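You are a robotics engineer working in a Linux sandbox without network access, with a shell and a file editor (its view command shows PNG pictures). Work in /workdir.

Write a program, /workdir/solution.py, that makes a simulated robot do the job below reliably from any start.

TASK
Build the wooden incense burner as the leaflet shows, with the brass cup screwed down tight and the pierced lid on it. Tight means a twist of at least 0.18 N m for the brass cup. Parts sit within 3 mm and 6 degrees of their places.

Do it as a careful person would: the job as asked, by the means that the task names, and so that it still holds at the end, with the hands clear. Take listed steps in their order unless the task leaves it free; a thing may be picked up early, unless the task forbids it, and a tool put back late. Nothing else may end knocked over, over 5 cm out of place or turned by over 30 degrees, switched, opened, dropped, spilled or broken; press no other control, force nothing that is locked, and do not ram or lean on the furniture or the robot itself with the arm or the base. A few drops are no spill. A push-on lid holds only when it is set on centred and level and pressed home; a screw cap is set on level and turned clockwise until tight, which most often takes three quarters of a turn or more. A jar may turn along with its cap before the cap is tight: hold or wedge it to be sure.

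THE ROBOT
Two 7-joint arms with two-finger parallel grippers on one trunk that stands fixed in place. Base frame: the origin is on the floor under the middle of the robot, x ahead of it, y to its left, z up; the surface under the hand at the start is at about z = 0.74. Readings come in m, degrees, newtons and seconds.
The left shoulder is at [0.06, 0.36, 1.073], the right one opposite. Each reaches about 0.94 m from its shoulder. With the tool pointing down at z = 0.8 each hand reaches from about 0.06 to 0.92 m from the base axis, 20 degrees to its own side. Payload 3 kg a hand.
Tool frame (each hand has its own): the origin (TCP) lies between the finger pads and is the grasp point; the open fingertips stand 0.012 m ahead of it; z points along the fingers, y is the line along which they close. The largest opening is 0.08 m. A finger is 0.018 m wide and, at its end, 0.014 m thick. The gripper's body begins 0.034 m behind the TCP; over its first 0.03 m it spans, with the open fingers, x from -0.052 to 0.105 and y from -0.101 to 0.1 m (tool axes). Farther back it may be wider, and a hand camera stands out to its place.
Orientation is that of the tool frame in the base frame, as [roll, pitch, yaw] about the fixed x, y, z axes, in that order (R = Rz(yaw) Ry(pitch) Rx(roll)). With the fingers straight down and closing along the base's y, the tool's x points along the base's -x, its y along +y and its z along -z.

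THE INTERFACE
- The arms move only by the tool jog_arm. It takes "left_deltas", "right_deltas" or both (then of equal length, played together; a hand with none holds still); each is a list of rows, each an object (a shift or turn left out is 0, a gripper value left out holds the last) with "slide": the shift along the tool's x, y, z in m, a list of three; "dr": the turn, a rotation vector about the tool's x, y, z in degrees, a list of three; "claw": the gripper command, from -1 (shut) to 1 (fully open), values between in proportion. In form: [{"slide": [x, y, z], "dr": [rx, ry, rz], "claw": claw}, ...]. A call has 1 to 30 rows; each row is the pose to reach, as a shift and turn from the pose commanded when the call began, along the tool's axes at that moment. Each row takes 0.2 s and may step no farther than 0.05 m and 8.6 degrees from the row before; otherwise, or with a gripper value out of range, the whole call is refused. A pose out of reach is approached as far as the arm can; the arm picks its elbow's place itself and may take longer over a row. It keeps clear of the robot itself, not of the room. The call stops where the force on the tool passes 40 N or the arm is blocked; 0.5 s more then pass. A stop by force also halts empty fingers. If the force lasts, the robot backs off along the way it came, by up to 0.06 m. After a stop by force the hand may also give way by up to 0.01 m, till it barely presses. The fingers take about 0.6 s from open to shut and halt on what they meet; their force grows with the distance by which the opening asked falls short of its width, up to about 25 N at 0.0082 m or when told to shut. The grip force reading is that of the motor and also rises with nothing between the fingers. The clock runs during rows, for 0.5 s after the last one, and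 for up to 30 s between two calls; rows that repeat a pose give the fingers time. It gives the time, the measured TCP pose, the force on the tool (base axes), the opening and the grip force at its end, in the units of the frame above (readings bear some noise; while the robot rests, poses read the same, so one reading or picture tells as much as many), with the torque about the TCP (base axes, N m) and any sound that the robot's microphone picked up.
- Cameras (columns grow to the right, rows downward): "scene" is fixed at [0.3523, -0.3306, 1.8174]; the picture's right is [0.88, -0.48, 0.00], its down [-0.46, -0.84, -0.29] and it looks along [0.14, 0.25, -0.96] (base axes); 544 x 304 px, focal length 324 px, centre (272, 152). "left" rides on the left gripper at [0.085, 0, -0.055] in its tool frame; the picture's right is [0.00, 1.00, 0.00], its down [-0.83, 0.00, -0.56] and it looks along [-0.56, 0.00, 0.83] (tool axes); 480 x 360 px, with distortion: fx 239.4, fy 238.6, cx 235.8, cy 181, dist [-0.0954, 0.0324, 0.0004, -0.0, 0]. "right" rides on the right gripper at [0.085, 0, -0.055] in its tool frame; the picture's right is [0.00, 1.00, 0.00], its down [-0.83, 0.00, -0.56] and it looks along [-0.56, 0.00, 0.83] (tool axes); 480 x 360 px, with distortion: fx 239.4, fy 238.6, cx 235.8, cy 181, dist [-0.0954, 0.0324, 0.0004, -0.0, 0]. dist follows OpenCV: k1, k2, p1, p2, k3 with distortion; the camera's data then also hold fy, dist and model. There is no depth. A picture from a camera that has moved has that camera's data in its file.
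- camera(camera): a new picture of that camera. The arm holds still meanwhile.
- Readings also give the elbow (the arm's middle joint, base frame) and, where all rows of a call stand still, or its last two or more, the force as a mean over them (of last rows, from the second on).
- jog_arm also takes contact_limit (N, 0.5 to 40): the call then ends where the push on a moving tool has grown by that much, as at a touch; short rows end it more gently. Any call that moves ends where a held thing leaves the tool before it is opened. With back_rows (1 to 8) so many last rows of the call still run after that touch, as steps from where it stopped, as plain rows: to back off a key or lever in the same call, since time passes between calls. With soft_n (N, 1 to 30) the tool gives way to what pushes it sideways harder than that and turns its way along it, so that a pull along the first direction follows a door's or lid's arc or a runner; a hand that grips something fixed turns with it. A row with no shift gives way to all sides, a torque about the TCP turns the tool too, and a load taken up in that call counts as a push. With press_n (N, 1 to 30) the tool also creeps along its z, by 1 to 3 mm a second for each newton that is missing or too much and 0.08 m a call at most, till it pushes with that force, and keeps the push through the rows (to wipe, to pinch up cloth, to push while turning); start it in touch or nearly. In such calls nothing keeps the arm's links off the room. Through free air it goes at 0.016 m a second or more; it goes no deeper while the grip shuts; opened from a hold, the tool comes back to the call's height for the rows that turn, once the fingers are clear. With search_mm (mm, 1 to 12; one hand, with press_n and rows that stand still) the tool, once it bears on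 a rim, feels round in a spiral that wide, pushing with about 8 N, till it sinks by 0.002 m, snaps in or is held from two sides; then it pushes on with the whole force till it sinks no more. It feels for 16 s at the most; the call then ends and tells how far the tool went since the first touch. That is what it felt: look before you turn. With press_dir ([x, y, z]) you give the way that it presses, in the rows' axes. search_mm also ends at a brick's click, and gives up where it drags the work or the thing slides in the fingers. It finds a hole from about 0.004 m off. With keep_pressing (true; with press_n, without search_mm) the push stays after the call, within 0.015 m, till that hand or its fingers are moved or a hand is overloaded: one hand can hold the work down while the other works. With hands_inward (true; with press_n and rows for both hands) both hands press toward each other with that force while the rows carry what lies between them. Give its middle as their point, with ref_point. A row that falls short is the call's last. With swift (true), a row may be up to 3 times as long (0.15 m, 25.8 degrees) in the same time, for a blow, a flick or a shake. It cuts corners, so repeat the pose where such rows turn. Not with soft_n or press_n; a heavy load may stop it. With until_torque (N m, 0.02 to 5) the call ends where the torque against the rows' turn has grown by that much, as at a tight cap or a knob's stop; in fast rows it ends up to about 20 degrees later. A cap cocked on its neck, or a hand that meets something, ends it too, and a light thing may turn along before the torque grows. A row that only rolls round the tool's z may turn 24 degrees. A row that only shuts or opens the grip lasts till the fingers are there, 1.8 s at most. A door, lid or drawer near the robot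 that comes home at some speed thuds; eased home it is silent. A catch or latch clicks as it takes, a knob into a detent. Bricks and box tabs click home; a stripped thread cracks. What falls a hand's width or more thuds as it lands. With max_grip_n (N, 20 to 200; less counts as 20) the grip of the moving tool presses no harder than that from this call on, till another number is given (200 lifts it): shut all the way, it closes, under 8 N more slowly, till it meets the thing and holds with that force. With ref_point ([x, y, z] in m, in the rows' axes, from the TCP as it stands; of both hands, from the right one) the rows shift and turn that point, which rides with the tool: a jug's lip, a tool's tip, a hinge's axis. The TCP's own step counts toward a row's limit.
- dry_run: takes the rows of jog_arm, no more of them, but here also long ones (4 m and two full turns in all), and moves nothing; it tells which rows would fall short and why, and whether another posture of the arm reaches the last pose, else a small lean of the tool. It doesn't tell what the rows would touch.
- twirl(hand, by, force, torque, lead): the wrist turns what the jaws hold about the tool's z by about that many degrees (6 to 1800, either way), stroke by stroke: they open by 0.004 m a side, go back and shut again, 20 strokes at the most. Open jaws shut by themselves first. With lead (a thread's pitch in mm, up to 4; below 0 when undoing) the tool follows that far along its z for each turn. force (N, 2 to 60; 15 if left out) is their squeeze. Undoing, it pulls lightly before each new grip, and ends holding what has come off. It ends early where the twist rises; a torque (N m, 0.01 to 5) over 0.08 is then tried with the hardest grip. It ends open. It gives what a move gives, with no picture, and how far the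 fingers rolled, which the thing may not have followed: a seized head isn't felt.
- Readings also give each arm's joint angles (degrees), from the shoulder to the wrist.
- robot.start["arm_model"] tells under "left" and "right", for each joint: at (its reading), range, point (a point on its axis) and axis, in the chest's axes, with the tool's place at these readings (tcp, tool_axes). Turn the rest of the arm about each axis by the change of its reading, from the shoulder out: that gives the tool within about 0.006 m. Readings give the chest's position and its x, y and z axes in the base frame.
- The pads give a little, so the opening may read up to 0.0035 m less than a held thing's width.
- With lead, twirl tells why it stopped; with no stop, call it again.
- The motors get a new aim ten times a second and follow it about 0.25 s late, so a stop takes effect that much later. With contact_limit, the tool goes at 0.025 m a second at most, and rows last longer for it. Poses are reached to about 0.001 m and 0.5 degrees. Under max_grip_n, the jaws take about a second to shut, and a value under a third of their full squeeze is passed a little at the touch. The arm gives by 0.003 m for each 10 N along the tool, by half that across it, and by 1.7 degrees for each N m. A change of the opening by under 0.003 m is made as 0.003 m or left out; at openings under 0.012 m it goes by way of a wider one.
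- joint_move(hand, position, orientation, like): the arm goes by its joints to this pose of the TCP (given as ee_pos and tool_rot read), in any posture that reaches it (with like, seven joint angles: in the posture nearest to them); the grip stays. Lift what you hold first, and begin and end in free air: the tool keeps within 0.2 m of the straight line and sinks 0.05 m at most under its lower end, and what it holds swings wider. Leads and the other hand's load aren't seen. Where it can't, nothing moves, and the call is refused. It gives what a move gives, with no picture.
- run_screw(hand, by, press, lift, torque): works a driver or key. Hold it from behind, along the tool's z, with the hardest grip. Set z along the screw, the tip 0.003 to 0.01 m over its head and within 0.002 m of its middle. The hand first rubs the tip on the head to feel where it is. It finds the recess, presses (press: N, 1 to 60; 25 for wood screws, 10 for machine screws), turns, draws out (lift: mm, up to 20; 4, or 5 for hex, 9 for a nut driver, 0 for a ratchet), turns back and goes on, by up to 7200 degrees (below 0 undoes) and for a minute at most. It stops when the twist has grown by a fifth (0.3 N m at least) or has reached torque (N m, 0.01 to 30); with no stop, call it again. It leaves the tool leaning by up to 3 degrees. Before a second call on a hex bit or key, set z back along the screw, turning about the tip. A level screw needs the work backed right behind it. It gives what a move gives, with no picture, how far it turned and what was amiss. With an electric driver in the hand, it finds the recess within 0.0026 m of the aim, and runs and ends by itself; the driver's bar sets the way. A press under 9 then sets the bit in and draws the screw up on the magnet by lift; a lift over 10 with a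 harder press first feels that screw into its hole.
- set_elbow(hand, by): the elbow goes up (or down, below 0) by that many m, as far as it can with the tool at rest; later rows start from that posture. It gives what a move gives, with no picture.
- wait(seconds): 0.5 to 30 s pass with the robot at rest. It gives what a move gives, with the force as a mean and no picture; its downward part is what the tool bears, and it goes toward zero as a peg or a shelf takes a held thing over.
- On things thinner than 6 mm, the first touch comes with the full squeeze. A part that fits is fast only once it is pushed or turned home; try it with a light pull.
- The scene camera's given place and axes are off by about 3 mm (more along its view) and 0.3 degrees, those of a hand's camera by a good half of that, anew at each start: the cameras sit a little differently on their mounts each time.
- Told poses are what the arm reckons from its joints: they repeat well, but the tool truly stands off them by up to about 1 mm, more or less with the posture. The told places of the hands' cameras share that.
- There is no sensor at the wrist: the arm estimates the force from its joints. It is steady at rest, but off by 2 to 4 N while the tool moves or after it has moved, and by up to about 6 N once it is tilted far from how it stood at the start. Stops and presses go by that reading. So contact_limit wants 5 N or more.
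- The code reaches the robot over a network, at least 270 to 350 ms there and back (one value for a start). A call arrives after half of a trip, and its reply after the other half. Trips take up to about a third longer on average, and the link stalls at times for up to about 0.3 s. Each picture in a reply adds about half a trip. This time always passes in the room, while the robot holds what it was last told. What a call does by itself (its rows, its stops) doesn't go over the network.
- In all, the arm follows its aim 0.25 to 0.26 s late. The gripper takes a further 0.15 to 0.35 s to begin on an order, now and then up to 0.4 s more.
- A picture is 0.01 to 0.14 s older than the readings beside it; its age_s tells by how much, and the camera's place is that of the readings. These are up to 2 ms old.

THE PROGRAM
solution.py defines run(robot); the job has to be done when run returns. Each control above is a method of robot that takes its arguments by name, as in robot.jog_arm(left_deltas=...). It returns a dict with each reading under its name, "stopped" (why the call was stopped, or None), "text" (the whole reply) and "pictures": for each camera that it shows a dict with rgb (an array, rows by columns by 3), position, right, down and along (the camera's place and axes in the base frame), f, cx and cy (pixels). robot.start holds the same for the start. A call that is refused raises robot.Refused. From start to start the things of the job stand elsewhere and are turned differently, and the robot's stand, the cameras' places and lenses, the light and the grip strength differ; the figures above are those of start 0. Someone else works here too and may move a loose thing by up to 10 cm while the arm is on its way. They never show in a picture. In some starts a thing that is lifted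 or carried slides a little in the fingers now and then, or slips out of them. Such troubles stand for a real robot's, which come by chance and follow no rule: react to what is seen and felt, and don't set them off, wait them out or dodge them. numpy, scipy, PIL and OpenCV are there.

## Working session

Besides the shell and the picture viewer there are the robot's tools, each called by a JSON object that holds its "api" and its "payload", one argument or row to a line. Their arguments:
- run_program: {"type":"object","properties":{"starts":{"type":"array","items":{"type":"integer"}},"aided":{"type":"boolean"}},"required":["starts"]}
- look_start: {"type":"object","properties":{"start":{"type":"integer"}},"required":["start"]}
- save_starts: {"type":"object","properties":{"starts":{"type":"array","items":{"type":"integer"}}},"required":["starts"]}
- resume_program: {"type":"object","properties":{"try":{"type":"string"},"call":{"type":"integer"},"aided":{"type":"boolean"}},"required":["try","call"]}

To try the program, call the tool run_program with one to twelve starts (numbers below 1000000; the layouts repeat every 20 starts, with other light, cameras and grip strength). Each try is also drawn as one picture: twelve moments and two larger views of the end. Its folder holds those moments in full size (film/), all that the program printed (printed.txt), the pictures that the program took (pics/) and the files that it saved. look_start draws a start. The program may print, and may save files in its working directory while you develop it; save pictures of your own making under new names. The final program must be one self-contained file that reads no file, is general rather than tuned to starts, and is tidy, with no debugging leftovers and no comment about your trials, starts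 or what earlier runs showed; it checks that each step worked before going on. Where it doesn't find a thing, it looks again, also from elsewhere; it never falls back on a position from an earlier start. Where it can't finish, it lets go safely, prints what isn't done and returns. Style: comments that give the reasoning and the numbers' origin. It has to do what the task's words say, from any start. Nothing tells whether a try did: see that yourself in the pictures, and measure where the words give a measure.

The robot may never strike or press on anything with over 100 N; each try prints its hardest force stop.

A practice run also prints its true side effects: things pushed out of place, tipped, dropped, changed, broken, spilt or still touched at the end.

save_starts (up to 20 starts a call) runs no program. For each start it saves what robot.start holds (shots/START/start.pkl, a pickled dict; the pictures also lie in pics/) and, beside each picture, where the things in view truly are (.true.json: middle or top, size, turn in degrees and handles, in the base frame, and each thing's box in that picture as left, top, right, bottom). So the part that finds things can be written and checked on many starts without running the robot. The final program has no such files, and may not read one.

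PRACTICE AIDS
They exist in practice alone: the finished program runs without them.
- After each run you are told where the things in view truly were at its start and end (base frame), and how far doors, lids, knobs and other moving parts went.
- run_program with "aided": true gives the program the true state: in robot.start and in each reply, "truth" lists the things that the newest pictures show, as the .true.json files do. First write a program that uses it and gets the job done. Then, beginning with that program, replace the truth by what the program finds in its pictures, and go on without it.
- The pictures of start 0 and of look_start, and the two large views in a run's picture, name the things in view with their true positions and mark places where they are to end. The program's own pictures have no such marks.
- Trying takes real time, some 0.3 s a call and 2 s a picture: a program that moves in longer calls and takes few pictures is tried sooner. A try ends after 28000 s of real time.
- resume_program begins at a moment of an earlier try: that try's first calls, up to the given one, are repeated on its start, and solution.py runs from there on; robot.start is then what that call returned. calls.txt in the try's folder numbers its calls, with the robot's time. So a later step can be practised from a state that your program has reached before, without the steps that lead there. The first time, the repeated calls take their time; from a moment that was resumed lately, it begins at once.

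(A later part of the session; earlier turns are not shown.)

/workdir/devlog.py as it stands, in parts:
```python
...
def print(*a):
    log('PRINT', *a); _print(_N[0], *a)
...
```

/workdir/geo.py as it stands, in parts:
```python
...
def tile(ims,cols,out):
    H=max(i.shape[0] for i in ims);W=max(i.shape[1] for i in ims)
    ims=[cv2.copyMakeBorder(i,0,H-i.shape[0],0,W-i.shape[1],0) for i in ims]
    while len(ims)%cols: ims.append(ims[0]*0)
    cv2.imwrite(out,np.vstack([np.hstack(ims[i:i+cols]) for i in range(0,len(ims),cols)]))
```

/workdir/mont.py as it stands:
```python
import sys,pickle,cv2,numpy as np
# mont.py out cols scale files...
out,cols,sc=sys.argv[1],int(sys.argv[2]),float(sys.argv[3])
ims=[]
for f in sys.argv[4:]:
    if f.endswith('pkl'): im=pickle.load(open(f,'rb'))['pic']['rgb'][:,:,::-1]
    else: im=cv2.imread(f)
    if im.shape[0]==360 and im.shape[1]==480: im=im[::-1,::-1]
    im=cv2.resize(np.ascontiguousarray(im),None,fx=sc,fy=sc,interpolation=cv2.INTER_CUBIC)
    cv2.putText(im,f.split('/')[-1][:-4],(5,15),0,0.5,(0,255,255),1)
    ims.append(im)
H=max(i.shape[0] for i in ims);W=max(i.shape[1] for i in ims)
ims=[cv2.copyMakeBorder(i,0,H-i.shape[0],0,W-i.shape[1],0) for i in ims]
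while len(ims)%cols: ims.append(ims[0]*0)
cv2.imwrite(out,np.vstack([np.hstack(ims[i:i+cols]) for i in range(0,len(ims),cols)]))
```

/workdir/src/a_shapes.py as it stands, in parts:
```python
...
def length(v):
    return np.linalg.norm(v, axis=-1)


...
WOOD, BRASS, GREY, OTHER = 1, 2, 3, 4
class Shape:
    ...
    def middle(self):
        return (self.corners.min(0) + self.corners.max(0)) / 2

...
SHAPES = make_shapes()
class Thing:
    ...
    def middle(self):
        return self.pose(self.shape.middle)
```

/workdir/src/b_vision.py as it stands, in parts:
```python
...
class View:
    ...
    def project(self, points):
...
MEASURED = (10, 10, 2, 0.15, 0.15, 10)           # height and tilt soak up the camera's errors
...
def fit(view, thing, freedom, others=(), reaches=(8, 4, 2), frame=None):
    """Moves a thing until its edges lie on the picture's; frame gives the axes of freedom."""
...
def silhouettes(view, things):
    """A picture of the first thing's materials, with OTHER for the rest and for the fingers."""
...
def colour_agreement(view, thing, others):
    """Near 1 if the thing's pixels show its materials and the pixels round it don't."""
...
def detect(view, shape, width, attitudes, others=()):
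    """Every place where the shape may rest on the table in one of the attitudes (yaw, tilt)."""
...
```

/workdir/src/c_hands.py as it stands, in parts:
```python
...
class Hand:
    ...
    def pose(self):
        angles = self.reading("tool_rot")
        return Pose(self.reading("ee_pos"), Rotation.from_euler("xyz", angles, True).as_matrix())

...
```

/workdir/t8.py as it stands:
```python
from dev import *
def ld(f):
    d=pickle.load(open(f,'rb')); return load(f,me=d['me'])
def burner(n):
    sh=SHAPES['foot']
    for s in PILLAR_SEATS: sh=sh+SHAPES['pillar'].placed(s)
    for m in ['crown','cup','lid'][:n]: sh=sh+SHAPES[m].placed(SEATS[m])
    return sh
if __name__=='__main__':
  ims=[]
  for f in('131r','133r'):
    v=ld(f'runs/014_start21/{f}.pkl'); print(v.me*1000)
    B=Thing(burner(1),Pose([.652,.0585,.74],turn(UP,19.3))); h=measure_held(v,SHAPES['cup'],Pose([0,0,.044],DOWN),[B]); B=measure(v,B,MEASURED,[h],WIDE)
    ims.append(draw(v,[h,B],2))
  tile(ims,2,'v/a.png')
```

```bash
cd /workdir && export OMP_NUM_THREADS=1 OPENBLAS_NUM_THREADS=1 && python mont.py v/a.png 2 1.6 runs/027_start45/{156,159,162,198}l.pkl; grep -v -E "hyp|held|compare|push|sits" runs/027_start47/log.txt | cut -c1-200 | tail -70; cat dev.py t10.py t15.py
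```

```text
140 table None rack burner crown lid cup racked []
140 truth ('pillar', [0.564, 0.171, 0.749], 157.0, 90) ('pillar', [0.561, 0.304, 0.749], 180.0, 90)
142 table None rack burner crown lid cup racked []
142 truth ('pillar', [0.564, 0.171, 0.749], 157.0, 90) ('pillar', [0.561, 0.304, 0.749], 180.0, 90)
144 table None rack(677.2 276.3 738.2 y82.4 t0.0)s0.94 crown(574.0 -171.4 739.8 y54.8 t0.1)s0.80 burner(530.8 42.3 739.1 y-266.4 t0.1)s0.70 lid cup(710.8 -195.6 738.9 y24.1 t0.0)s0.72 racked []
144 truth ('pillar', [0.564, 0.171, 0.749], 157.0, 90) ('pillar', [0.561, 0.304, 0.749], 180.0, 90)
146 table None rack crown(572.9 -170.8 740.3 y54.9 t0.1)s0.77 lid cup racked []
146 truth ('pillar', [0.564, 0.171, 0.749], 157.0, 90) ('pillar', [0.561, 0.304, 0.749], 180.0, 90)
149 table None rack crown(573.3 -169.8 740.5 y54.6 t0.0)s0.77 burner(531.3 43.8 740.4 y-266.8 t0.1)s0.76 lid cup pillar(562.7 337.9 748.7 y-90.1 t90.0)s0.47 racked []
149 truth ('pillar', [0.564, 0.171, 0.749], 157.0, 90) ('pillar', [0.561, 0.304, 0.749], 180.0, 90)
151 choose left 41.0 -36 (562.5 281.9 751.5 y-90.1 t0.0) 6
153 table pillar rack(676.1 276.3 738.3 y82.3 t0.2)s0.95 crown burner lid cup pillar(558.5 269.0 748.6 y90.0 t90.0)s0.52 racked []
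153 truth ('pillar', [0.564, 0.171, 0.749], 157.0, 90) ('pillar', [0.561, 0.304, 0.749], 180.0, 90)
156 close pillar (560.6 268.2 748.8 y89.9 t90.0)s0.58
159 grip pillar 0.0157 (-12.9 -0.1 3.8 y-179.9 t90.4)
161 choose left 98.8 23 (510.0 300.0 752.4 y-30.0 t0.0) 72
164 down (510.8 300.2 752.4 y-30.2 t0.2) [-2.2, -0.6, 2.2] None
169 table pillar rack(677.2 275.5 738.3 y82.3 t0.1)s0.95 crown burner(530.0 41.9 739.3 y-266.8 t0.1)s0.63 lid cup pillar(465.2 333.3 748.6 y-31.5 t90.0)s0.49 racked []
169 truth ('pillar', [0.564, 0.171, 0.749], 157.0, 90) ('pillar', [0.494, 0.316, 0.748], -123.0, 90)
170 choose left -1.3 21 (512.9 304.0 754.9 y-31.5 t135.0) 7
172 table pillar rack crown burner lid cup pillar(564.5 131.4 748.6 y81.0 t90.0)s0.51 racked []
172 truth ('pillar', [0.564, 0.171, 0.749], 157.0, 90) ('pillar', [0.494, 0.316, 0.748], -123.0, 90)
173 choose left 40.7 -31 (566.7 145.3 751.5 y-99.0 t0.0) 2
175 table pillar rack burner(529.6 43.8 739.9 y-266.7 t0.2)s0.80 crown lid cup pillar(576.8 202.7 745.9 y-112.7 t90.0)s0.56 racked []
175 truth ('pillar', [0.564, 0.171, 0.749], 157.0, 90) ('pillar', [0.494, 0.316, 0.748], -123.0, 90)
178 close pillar (577.9 202.9 748.8 y-112.8 t90.0)s0.62
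181 grip pillar 0.0156 (55.5 -0.2 3.6 y0.1 t90.0)
183 choose left 99.7 32 (510.0 220.0 752.2 y-30.0 t0.0) 72
186 down (510.0 219.6 752.3 y-29.9 t0.1) [-2.4, -0.5, 3.9] None
191 table pillar rack(677.5 275.9 738.1 y82.4 t0.1)s0.96 crown burner(530.2 42.5 739.6 y-266.7 t0.2)s0.75 lid cup(709.3 -193.2 739.9 y23.5 t0.0)s0.73 pillar(523.6 297.3 746.7 y-212.6 t90.0)s0.49 racke
191 truth ('pillar', [0.492, 0.23, 0.748], -119.0, 90) ('pillar', [0.494, 0.316, 0.748], -123.0, 90)
192 choose left -1.3 19 (511.8 304.9 754.9 y-32.6 t135.0) 7
194 table pillar rack crown burner lid cup racked []
194 truth ('pillar', [0.492, 0.23, 0.748], -119.0, 90) ('pillar', [0.494, 0.316, 0.748], -123.0, 90)
194 PRINT Setback: the pillar isn't where it was.
197 table None rack crown burner lid cup racked []
197 truth ('pillar', [0.492, 0.23, 0.748], -119.0, 90) ('pillar', [0.494, 0.316, 0.748], -123.0, 90)
200 table None rack(676.9 275.1 738.8 y82.5 t0.0)s0.93 crown burner lid cup racked []
200 truth ('pillar', [0.492, 0.23, 0.748], -119.0, 90) ('pillar', [0.494, 0.316, 0.748], -123.0, 90)
202 table None rack(676.3 275.3 738.6 y82.4 t0.0)s0.92 burner(530.6 41.5 738.8 y-266.7 t0.1)s0.87 crown lid cup pillar(506.5 221.3 748.6 y-204.0 t90.0)s0.48 racked []
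202 truth ('pillar', [0.492, 0.23, 0.748], -119.0, 90) ('pillar', [0.494, 0.316, 0.748], -123.0, 90)
203 choose left -1.0 38 (493.7 227.0 754.9 y-24.0 t135.0) 7
205 table pillar rack burner crown lid cup racked []
205 truth ('pillar', [0.492, 0.23, 0.748], -119.0, 90) ('pillar', [0.494, 0.316, 0.748], -123.0, 90)
205 PRINT Setback: the pillar isn't where it was.
208 table None rack burner crown lid cup racked []
208 truth ('pillar', [0.492, 0.23, 0.748], -119.0, 90) ('pillar', [0.494, 0.316, 0.748], -123.0, 90)
211 table None rack(677.0 275.8 738.3 y82.3 t0.0)s0.92 crown(574.0 -171.3 739.5 y54.7 t0.1)s0.80 burner(530.9 42.4 738.9 y-266.5 t0.1)s0.69 lid cup racked []
211 truth ('pillar', [0.492, 0.23, 0.748], -119.0, 90) ('pillar', [0.494, 0.316, 0.748], -123.0, 90)
213 table None rack crown(573.1 -171.2 739.8 y54.9 t0.2)s0.78 burner(530.1 42.5 739.9 y-266.6 t0.1)s0.49 lid cup(709.3 -194.7 738.7 y3.6 t0.0)s0.73 racked []
213 truth ('pillar', [0.492, 0.23, 0.748], -119.0, 90) ('pillar', [0.494, 0.316, 0.748], -123.0, 90)
216 table None rack burner(531.4 43.9 739.9 y-266.9 t0.0)s0.76 crown(573.3 -170.0 740.4 y54.5 t0.0)s0.74 lid cup racked []
216 truth ('pillar', [0.492, 0.23, 0.748], -119.0, 90) ('pillar', [0.494, 0.316, 0.748], -123.0, 90)
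218 table None rack crown(572.7 -170.0 741.2 y54.4 t0.1)s0.81 burner lid cup racked []
218 truth ('pillar', [0.492, 0.23, 0.748], -119.0, 90) ('pillar', [0.494, 0.316, 0.748], -123.0, 90)
220 table None rack crown burner lid cup racked []
220 truth ('pillar', [0.492, 0.23, 0.748], -119.0, 90) ('pillar', [0.494, 0.316, 0.748], -123.0, 90)
222 table None rack crown(573.9 -169.8 740.6 y54.8 t0.1)s0.81 burner lid cup racked []
222 truth ('pillar', [0.492, 0.23, 0.748], -119.0, 90) ('pillar', [0.494, 0.316, 0.748], -123.0, 90)
224 table None rack crown(573.6 -169.9 740.7 y-35.3 t0.0)s0.62 burner(531.5 43.8 740.9 y-266.7 t0.3)s0.58 lid cup(709.6 -193.5 739.5 y-26.5 t0.0)s0.68 racked []
224 truth ('pillar', [0.492, 0.23, 0.748], -119.0, 90) ('pillar', [0.494, 0.316, 0.748], -123.0, 90)
227 table None rack(676.1 275.1 738.7 y82.4 t0.0)s0.90 burner(530.4 41.5 739.2 y-266.6 t0.1)s0.88 crown lid cup pillar(503.5 222.8 748.6 y-204.0 t90.0)s0.50 racked []
227 truth ('pillar', [0.492, 0.23, 0.748], -119.0, 90) ('pillar', [0.494, 0.316, 0.748], -123.0, 90)
228 choose left -1.0 38 (490.7 228.5 754.9 y-24.0 t135.0) 7
230 table pillar rack burner crown lid cup racked []
230 truth ('pillar', [0.492, 0.23, 0.748], -119.0, 90) ('pillar', [0.494, 0.316, 0.748], -123.0, 90)
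230 PRINT Setback: the pillar isn't where it was.
233 table None rack burner crown lid cup racked []
233 truth ('pillar', [0.492, 0.23, 0.748], -119.0, 90) ('pillar', [0.494, 0.316, 0.748], -123.0, 90)
235 PRINT Not done: put on pillar, put on pillar, put on crown, put on cup, screw cup tight, put on lid.
import glob,pickle,json,os,time,sys
exec(''.join(open(f).read() for f in sorted(glob.glob('/workdir/src/*.py'))))
from geo import tile
log=lambda *a:None
def toolpose(l,h): return Pose(l[h+'_ee_pos'],Rotation.from_euler('xyz',l[h+'_tool_rot'],degrees=True).as_matrix())
def load(f,cal=True,me=None):
    d=pickle.load(open(f,'rb')); h=d.get('cam') or ('right' if '003_' in f or 'side' in f else 'left')
    a=(d['pic'],toolpose(d['last'],h),d['last'][h+'_grip_width'])
    if me is None: me=mount_error(View(*a)) if cal else np.zeros(3)
    v=View(*a,me); v.me=me; v.h=h; v.truth=d['truth']; return v
def loadstart(s,h,cal=True):
    d=pickle.load(open(f'shots/{s}/start.pkl','rb'))
    if h=='scene': v=View(d['pictures'][h])
    else:
        a=(d['pictures'][h],toolpose(d,h),d[h+'_grip_width'])
        me=mount_error(View(*a)) if cal else np.zeros(3)
        v=View(*a,me); v.me=me
    v.truth=json.load(open(f'shots/{s}/pics/000_{h}.true.json'))['things']; return v
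def truthings(truth):
    o=[]
    for t in truth:
        n=t['name'].split()[-1]
        if n in SHAPES and t['tilt']<5:
            th=Thing(SHAPES['bare rack' if n=='rack' else n],Pose(np.array(t['centre'])-UP*t['size'][2]/2,turn(UP,t['yaw']))); th.name=n
            if abs(th.pose.height)<0.0012: th.pose=th.pose.at_height(0)
            o.append(th)
    return o
def draw(v,things,s=2,crop=None,txt=''):
    im=(255*(v.rgb[:,:,::-1]/255)**0.7).astype(np.uint8); im=cv2.resize(im,None,fx=s,fy=s,interpolation=cv2.INTER_CUBIC)
    for i,t in enumerate(things):
        p,n=v.outline(t,[o for o in things if o is not t],2.0)
        for u in v.project(p): cv2.circle(im,tuple(int(x) for x in ((u+.5)*s-.5).round()),0 if s<3 else 1,[(255,255,0),(255,0,255),(0,255,255)][i%3],-1)
    cs,_=cv2.findContours(cv2.resize(1-v.free,None,fx=s,fy=s),0,1); cv2.drawContours(im,cs,-1,(0,0,255),1)
    if crop:
        c=(v.project(things[0].middle)*s).astype(int); c=np.clip(c,crop,np.array(im.shape[1::-1])-crop); im=im[c[1]-crop:c[1]+crop,c[0]-crop:c[0]+crop]
    im=np.ascontiguousarray(im[::-1,::-1] if v.tool is not None else im); cv2.putText(im,txt,(4,14),0,0.45,(255,255,255))
    return im
np.set_printoptions(precision=2,suppress=True,linewidth=160)
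from t8 import *
import re
def P(s):
    m=re.match(r'\((\S+) (\S+) (\S+) y(\S+) t',s); x,y,z,yaw=map(float,m.groups()); return Pose(np.array([x,y,z])*MM,turn(UP,yaw))
def closes():
  for d in sorted(glob.glob('runs/01[78]_start*')):
    rack=None
    for l in open(d+'/log.txt'):
        m=re.search(r'table rack.* rack(\([^)]*\))',l)
        if m: rack=P(m.group(1))
        m=re.match(r'(\d+) close pillar (\([^)]*\))',l)
        if m: yield glob.glob(f'{d}/{int(m.group(1)):03d}?.pkl')[0],rack,P(m.group(2))
if __name__=='__main__':
  R=[];ims=[]
  for f,rack,pil in closes():
    v=ld(f)
    r=measure(v,grounded(SHAPES['rack'],rack),MEASURED,[],(8,4,2))
    seat=min((r.pose@s for s in RACK_SEATS),key=lambda p:length(p.p-pil.p))
    old=min((rack@s for s in RACK_SEATS),key=lambda p:length(p.p-pil.p))
    blk=Thing(SHAPES['bare rack'],r.pose)
    a=fit(v,Thing(SHAPES['pillar'],seat),(5,5,.01,.01,.01,.01),[blk],(8,4,2,2))
    b=fit(v,Thing(SHAPES['pillar'],Pose(seat.p).at_height(.016)),(5,5,.01,.01,.01,.01),[blk],(8,4,2,2))
    c=fit(v,Thing(SHAPES['pillar'],seat),(5,5,5,.01,.01,.01),[blk],(8,4,2,2))
    T=lambda p:(p@v.tool.R)/MM
    R.append([r.score,r.pose.height/MM,*T(a.pose.p-seat.p)[:2],*T(b.pose.p-seat.p)[:2],*T(c.pose.p-seat.p),*T(b.pose.p-old.p)[:2],*T(pil.p-b.pose.p)[:2],a.score])
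    if len(R)%8==1: ims.append(draw(v,[a],5,200,f[9:]))
  R=np.array(R);print('score rz | tied xy | table xy | free xyz | table-hover xy | logged-table | s');print(R.mean(0));print(R.std(0));print(R.min(0));print(R.max(0))
  tile(ims[:6],3,'v/a.png')
from t8 import *
# lying pillar detection on run pictures: t15.py dir from to
T=Table(); T.tumbled.add('pillar')
for f in sorted(glob.glob(sys.argv[1]+'/*.pkl')):
    n=int(f.split('/')[-1][:3])
    if not int(sys.argv[2])<=n<=int(sys.argv[3]): continue
    v=ld(f); t=time.time()
    if v.tool.height<.15: continue
    T.things.pop('pillar',None); T.update(v); t=time.time()-t
    c=T.candidates(v,'pillar',True,[x for k,x in T.things.items() if k in('burner','crown','rack')])
    p=np.array([*map(float,sys.argv[4:6]),.749])
    print(n,'%.1fs'%t,'vis',v.shows(v.project(p)),'d %.2f'%length(p-v.pose.p),[(x.middle[:2].round(2).tolist(),round(x.pose.tilt),round(float(x.score),2)) for x in c[:3] if x.score>.2])
```

View /workdir/v/a.png

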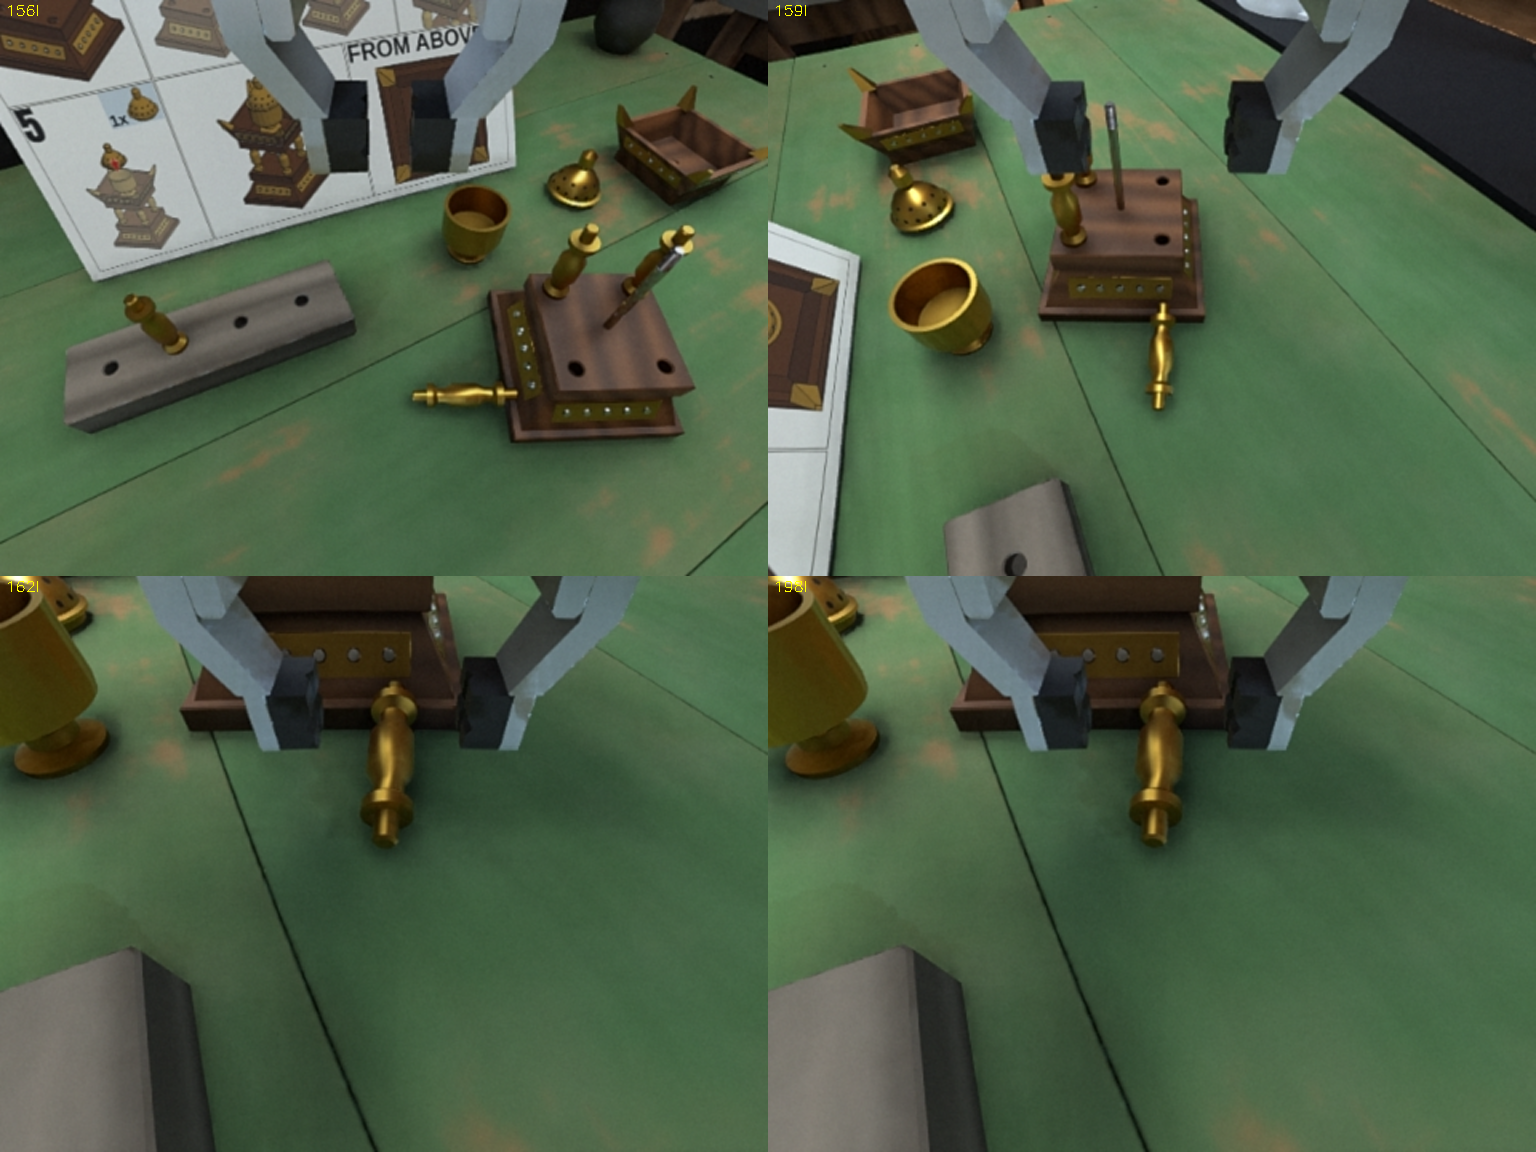

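```bash
cd /workdir && export OMP_NUM_THREADS=1 OPENBLAS_NUM_THREADS=1 && python mont.py v/a.png 3 1.2 runs/027_start47/{140,149,172,191,194,200,205,208,227}l.pkl; grep -v -E "hyp|held|compare|push|sits" runs/027_start47/log.txt | cut -c1-200 | head -60
```

```text
3 table None burner(532.3 45.3 739.8 y-267.3 t0.1)s0.65 crown(573.5 -169.5 740.3 y54.6 t0.0)s0.63 lid(792.4 -333.2 739.1 y-14.6 t0.0)s0.86 cup(709.2 -192.8 739.4 y-8.0 t0.0)s0.70 racked []
5 table None burner(532.4 44.8 739.8 y-267.3 t0.1)s0.90 crown(573.3 -169.8 740.0 y54.5 t0.0)s0.76 rack(678.8 277.0 739.6 y82.0 t0.1)s0.65 lid cup racked [0.46, 0.46, 0.63]
7 choose left -9.6 16 (669.8 208.6 811.5 y-42.9 t0.1) 9
9 table rack burner rack(675.7 275.3 739.4 y82.4 t0.0)s0.88 crown lid cup(708.9 -198.3 738.4 y-31.6 t0.1)s0.74 racked [0.69, 0.7, 0.76, 0.75]
12 close pillar (667.5 206.6 756.1 y82.3 t0.0)s0.68
15 grip pillar 0.0159 (0.1 0.6 55.5 y-125.0 t0.2)
17 choose left -8.1 15 (561.3 17.7 841.3 y-64.8 t0.1) 6
18   >> jog_arm heard: thud
18 INJECT 3 (568.8 44.3 951.6 y-61.8 t0.1)
18 PRINT Setback: the part slipped out of the fingers.
21 table None rack crown burner(529.3 43.6 740.3 y-266.7 t0.3)s0.75 lid cup(709.3 -193.3 739.3 y-29.7 t0.0)s0.74 pillar(661.3 160.9 746.3 y8.4 t90.0)s0.56 racked [0.7, 0.76, 0.75]
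21 truth ('pillar', [0.695, 0.165, 0.748], 98.0, 90)
21 no choice left 10 0
24   >> dry_run right hand would fall short: row 6, 7, 8 (row 6: the arm is stretched; short by 0.027 m and 4.0 degrees; no clear posture reaches the last pose from h
25   >> dry_run right hand would fall short: row 6, 7, 8 (row 6: the arm is stretched; short by 0.021 m and 3.0 degrees; no clear posture reaches the last pose from h
25 no choice right 10 2
25 PRINT Setback: neither hand has a free way to the pillar.
27 table None rack crown(574.3 -168.8 740.1 y54.7 t0.1)s0.79 burner lid cup racked [0.7, 0.76, 0.75]
27 truth ('pillar', [0.695, 0.165, 0.748], 98.0, 90)
28 choose left -9.4 12 (673.5 252.3 811.5 y-42.5 t0.6) 9
30 table rack rack(675.9 275.7 739.2 y82.5 t0.1)s0.88 crown burner lid cup(709.1 -197.9 738.4 y-19.3 t0.1)s0.80 racked [0.68, 0.71, 0.74]
30 truth ('pillar', [0.695, 0.165, 0.748], 98.0, 90)
33 close pillar (673.5 252.5 756.1 y82.4 t0.0)s0.70
36 grip pillar 0.0159 (-0.1 0.1 56.0 y-125.0 t0.1)
38 choose left -8.4 15 (559.3 16.9 842.1 y-64.2 t0.4) 6
40 table burner rack burner(529.3 43.6 740.4 y-266.7 t0.2)s0.83 crown lid cup pillar(661.2 161.2 746.6 y8.3 t90.0)s0.58 racked [0.71, 0.74]
40 truth ('pillar', [0.559, 0.017, 0.931], -119.0, 0) ('pillar', [0.695, 0.165, 0.748], 98.0, 90)
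48 choose left 40.3 69 (716.6 169.3 751.5 y8.3 t0.0) 6
51 table pillar rack(675.9 275.4 738.7 y82.5 t0.1)s0.92 crown burner lid cup pillar(660.9 161.0 748.6 y9.0 t90.0)s0.52 racked [0.71, 0.74]
51 truth ('pillar', [0.695, 0.165, 0.748], 98.0, 90)
54 close pillar (661.0 160.2 749.0 y8.3 t90.0)s0.59
57 grip pillar 0.0159 (56.3 -0.1 3.2 y-0.1 t89.9)
59 choose left 102.7 32 (510.0 220.0 751.9 y-30.0 t0.0) 72
62 down (509.9 220.1 752.5 y-29.8 t0.0) [-1.6, -1.5, 0.5] stopped in row 16 (left hand): the force on the tool changed by as much as was asked; the commanded pose now lies on the row's line, as far al
67 table pillar rack(677.4 275.8 738.0 y82.4 t0.1)s0.93 burner(530.0 42.6 739.8 y-266.7 t0.1)s0.80 crown lid cup pillar(464.7 252.5 748.6 y-30.0 t90.0)s0.50 racked [0.71, 0.74]
67 truth ('pillar', [0.494, 0.236, 0.748], 58.0, 90)
68 choose left -1.2 32 (513.2 224.5 754.9 y-30.0 t135.0) 7
70 table pillar rack burner crown lid cup racked [0.71, 0.74]
70 truth ('pillar', [0.494, 0.236, 0.748], 58.0, 90)
71 choose left -9.4 8 (679.8 298.3 811.2 y-42.8 t0.6) 9
73 table rack rack(675.9 275.4 739.2 y82.4 t0.1)s0.89 burner crown lid cup racked [0.71, 0.75]
73 truth ('pillar', [0.494, 0.236, 0.748], 58.0, 90)
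76 close pillar (679.9 298.3 756.1 y82.3 t0.0)s0.67
79 grip pillar 0.0157 (0.2 0.2 56.1 y-124.7 t0.2)
81 choose left -3.8 56 (556.6 71.9 841.9 y-19.2 t0.2) 6
83 table burner rack(677.4 276.9 736.7 y82.3 t0.1)s0.96 crown(572.8 -171.4 739.7 y54.8 t0.1)s0.81 burner(529.5 43.1 740.0 y-266.6 t0.3)s0.74 lid cup racked [0.75]
83 truth ('pillar', [0.556, 0.072, 0.931], -75.0, 0) ('pillar', [0.494, 0.236, 0.748], 58.0, 90)
91 choose left -19.2 4 (685.9 343.7 811.2 y-42.5 t0.5) 9
94 table rack rack(675.9 275.6 739.4 y82.4 t0.1)s0.87 crown burner lid cup racked [0.73]
94 truth ('pillar', [0.494, 0.236, 0.748], 58.0, 90)
97 close pillar (686.3 343.8 756.2 y82.4 t0.0)s0.69
100 grip pillar 0.0157 (-0.2 0.7 55.6 y-125.0 t0.2)
102 choose left -6.2 -26 (503.7 14.3 842.1 y-109.3 t0.5) 6
103   >> jog_arm heard: thud
103 INJECT 4 (558.9 151.9 950.7 y-81.6 t0.2)
103 PRINT Setback: the part slipped out of the fingers.
106 table None rack(676.3 276.1 737.7 y82.4 t0.1)s0.95 crown burner lid cup pillar(462.6 254.9 746.8 y-32.1 t90.0)s0.57 racked []
106 truth ('pillar', [0.564, 0.171, 0.749], 157.0, 90) ('pillar', [0.494, 0.236, 0.748], 58.0, 90)
107 choose left 38.6 28 (474.5 247.4 751.5 y-32.1 t0.0) 6
109 table pillar rack crown burner(530.6 41.7 739.3 y-266.5 t0.1)s0.80 lid cup pillar(465.3 254.1 746.3 y-33.0 t90.0)s0.50 racked []Traceback (most recent call last):
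  File "/workdir/mont.py", line 6, in <module>
    if f.endswith('pkl'): im=pickle.load(open(f,'rb'))['pic']['rgb'][:,:,::-1]
                                         ~~~~^^^^^^^^
FileNotFoundError: [Errno 2] No such file or directory: 'runs/027_start47/149l.pkl'
```

View /workdir/v/a.png

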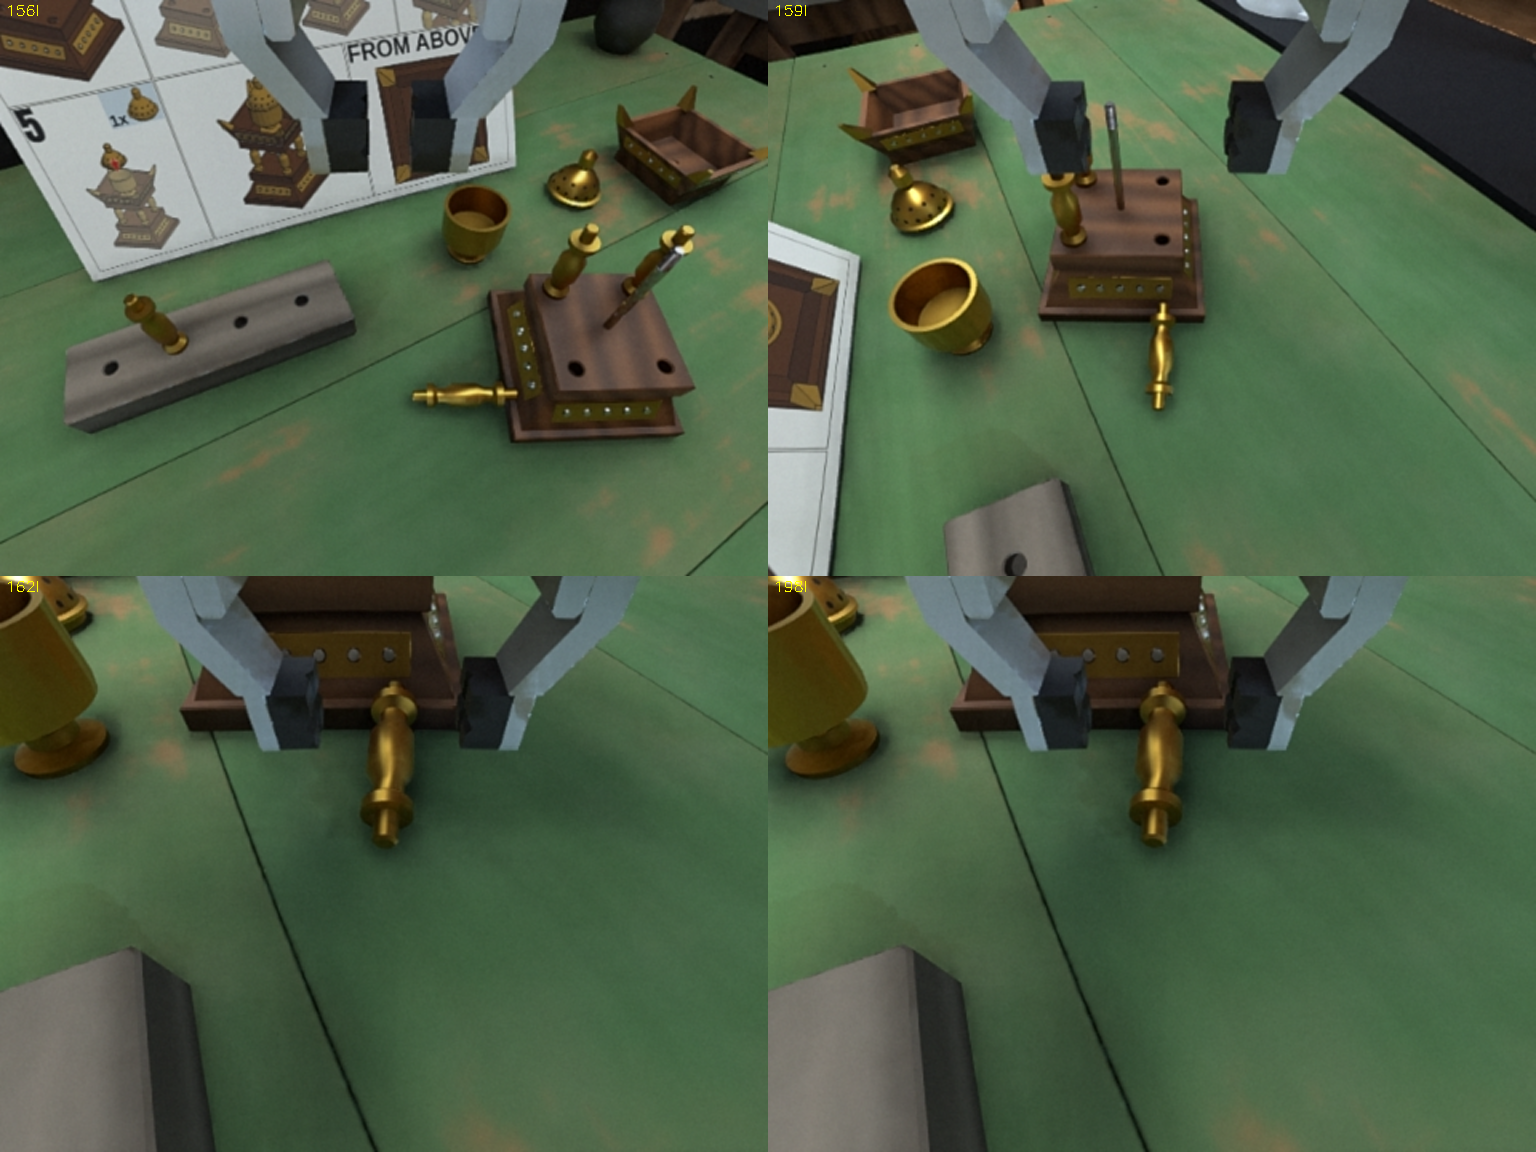

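```bash
cd /workdir && export OMP_NUM_THREADS=1 OPENBLAS_NUM_THREADS=1 && python mont.py v/a.png 3 1.1 runs/027_start47/{070,140,172,191,194,200,205,208,227}?.pkl
```

```text
(no output)
```

View /workdir/v/a.png

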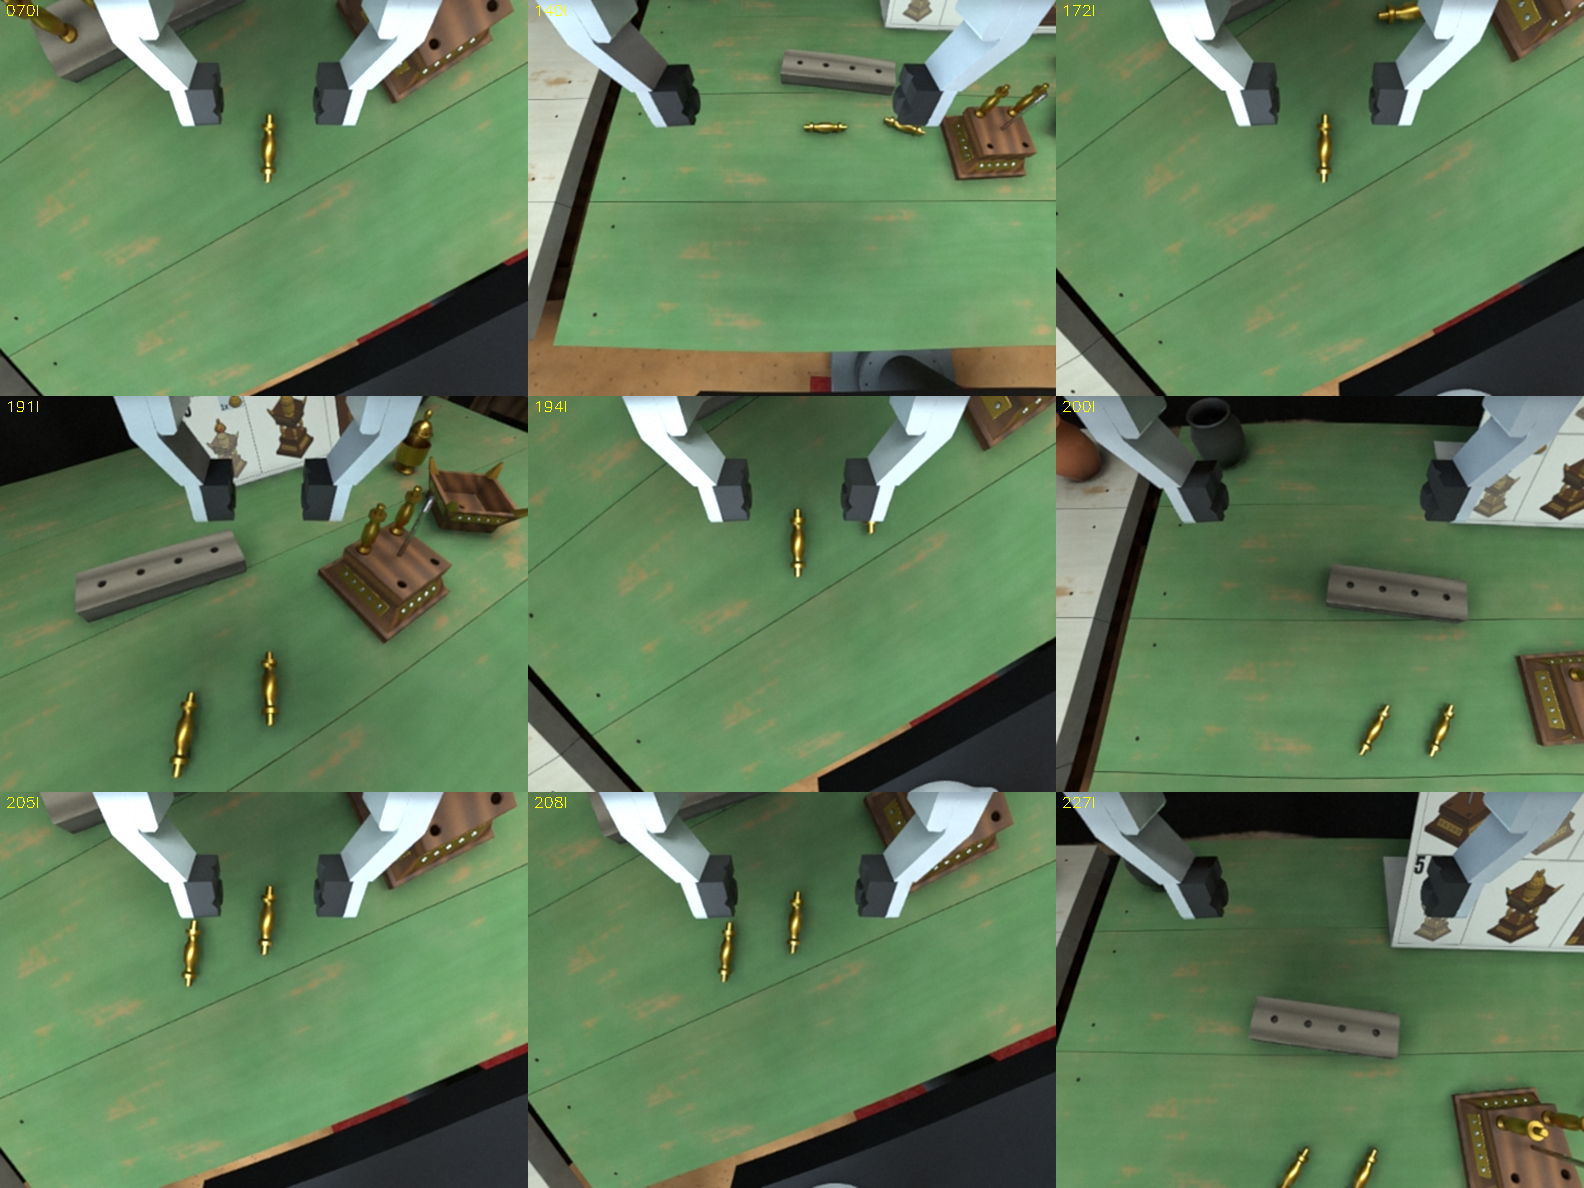

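```bash
cd /workdir && export OMP_NUM_THREADS=1 OPENBLAS_NUM_THREADS=1 && cat > t18.py <<'E'
from t8 import *
ims=[]
for n,xy in ((70,(.494,.236)),(140,(.561,.304)),(194,(.494,.316)),(200,(.494,.316)),(205,(.492,.23))):
    v=ld(glob.glob(f'runs/027_start47/{n:03d}?.pkl')[0])
    c=v.project(np.array([*xy,.749])).astype(int)
    f=detect(v,SHAPES['pillar'],.03,[(y,90) for y in range(0,180,45)]+[(0,0)])
    f=[t for t in f if length(t.middle[:2]-xy)<.03]
    print(n,[(round(float(t.score),2),round(colour_agreement(v,t,[]),2),round(float(fit(v,t,MEASURED,[],(2,)).score),2),round(t.pose.tilt)) for t in f])
    cr=lambda im:cv2.resize(np.ascontiguousarray(im[max(c[1]-40,0):max(c[1]-40,0)+80,c[0]-40:c[0]+40]),None,fx=4,fy=4,interpolation=0)
    g=lambda x:cv2.cvtColor((x*255).astype(np.uint8),cv2.COLOR_GRAY2BGR)
    ims+=[cr(v.rgb[:,:,::-1].astype(np.uint8)),cr(g(v.likeness[BRASS])),cr(g(1-v.paint)),cr(g(silhouettes(v,[f[0]])/4.))]
tile(ims,4,'v/a.png')
E
python t18.py
```

```text
70 [(0.41, 0.79, 0.38, 90), (0.41, 0.79, 0.35, 90), (0.38, 0.73, 0.31, 90), (0.34, 0.8, 0.42, 90), (0.33, 0.81, 0.4, 90), (0.33, 0.81, 0.41, 90), (0.32, 0.81, 0.41, 90), (0.32, 0.8, 0.41, 90), (0.29, 0.8, 0.4, 90)]
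140 []Traceback (most recent call last):
  File "/workdir/t18.py", line 11, in <module>
    ims+=[cr(v.rgb[:,:,::-1].astype(np.uint8)),cr(g(v.likeness[BRASS])),cr(g(1-v.paint)),cr(g(silhouettes(v,[f[0]])/4.))]
                                                                                                             ~^^^
IndexError: list index out of range
```

View /workdir/v/a.png

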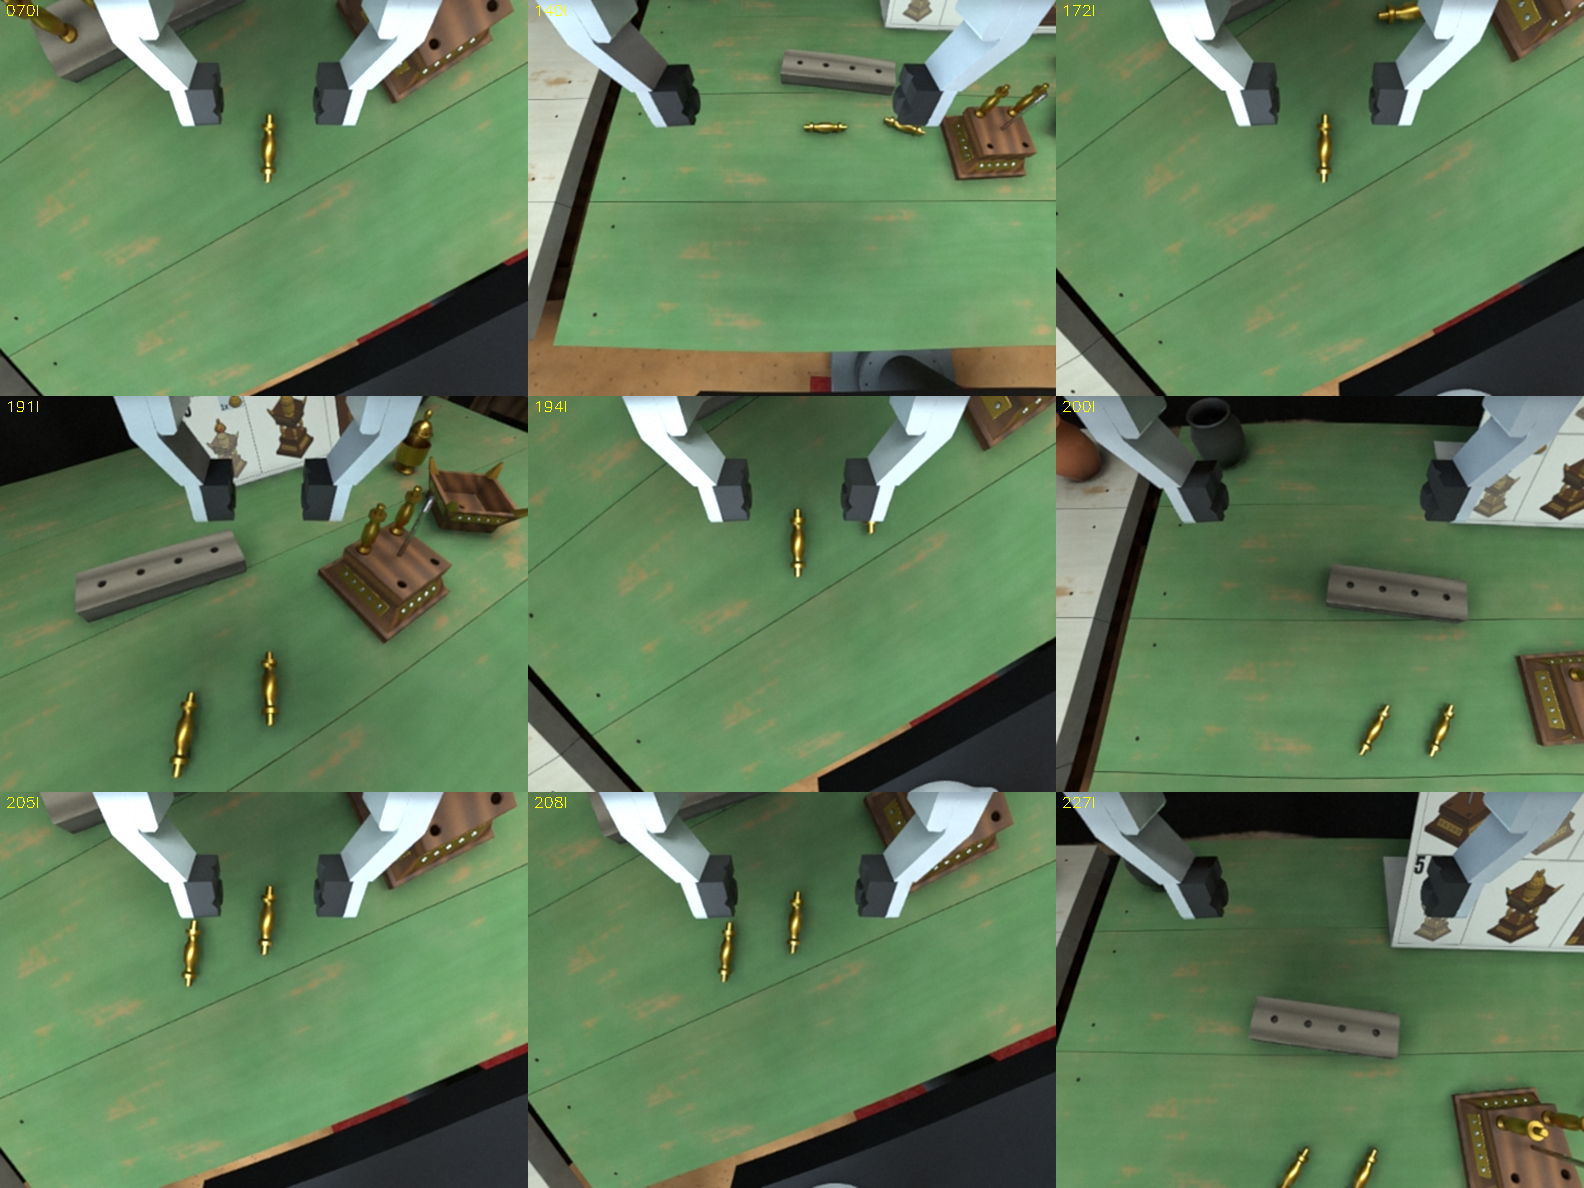

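```bash
cd /workdir && export OMP_NUM_THREADS=1 OPENBLAS_NUM_THREADS=1 && rm v/a.png; sed -i 's/cr(g(silhouettes(v,\[f\[0\]\])\/4.))/cr(g(silhouettes(v,[f[0]])\/4. if f else v.white))/; s/fx=4,fy=4/fx=3,fy=3/' t18.py && python t18.py
```

```text
70 [(0.41, 0.79, 0.38, 90), (0.41, 0.79, 0.35, 90), (0.38, 0.73, 0.31, 90), (0.34, 0.8, 0.42, 90), (0.33, 0.81, 0.4, 90), (0.33, 0.81, 0.41, 90), (0.32, 0.81, 0.41, 90), (0.32, 0.8, 0.41, 90), (0.29, 0.8, 0.4, 90)]
140 []
194 [(0.35, 0.76, 0.48, 90), (0.35, 0.67, 0.34, 90), (0.34, 0.66, 0.35, 90), (0.34, 0.76, 0.47, 90), (0.34, 0.76, 0.47, 90), (0.34, 0.65, 0.28, 90), (0.34, 0.74, 0.48, 90), (0.32, 0.75, 0.48, 90), (0.21, 0.67, 0.33, 90)]
200 []
205 [(0.4, 0.78, 0.39, 90), (0.39, 0.74, 0.26, 90), (0.37, 0.84, 0.44, 90), (0.36, 0.84, 0.47, 90), (0.35, 0.68, 0.09, 0), (0.35, 0.85, 0.44, 90), (0.28, 0.8, 0.47, 90), (0.09, 0.64, 0.13, 0), (0.03, 0.18, 0.22, 0)]
```

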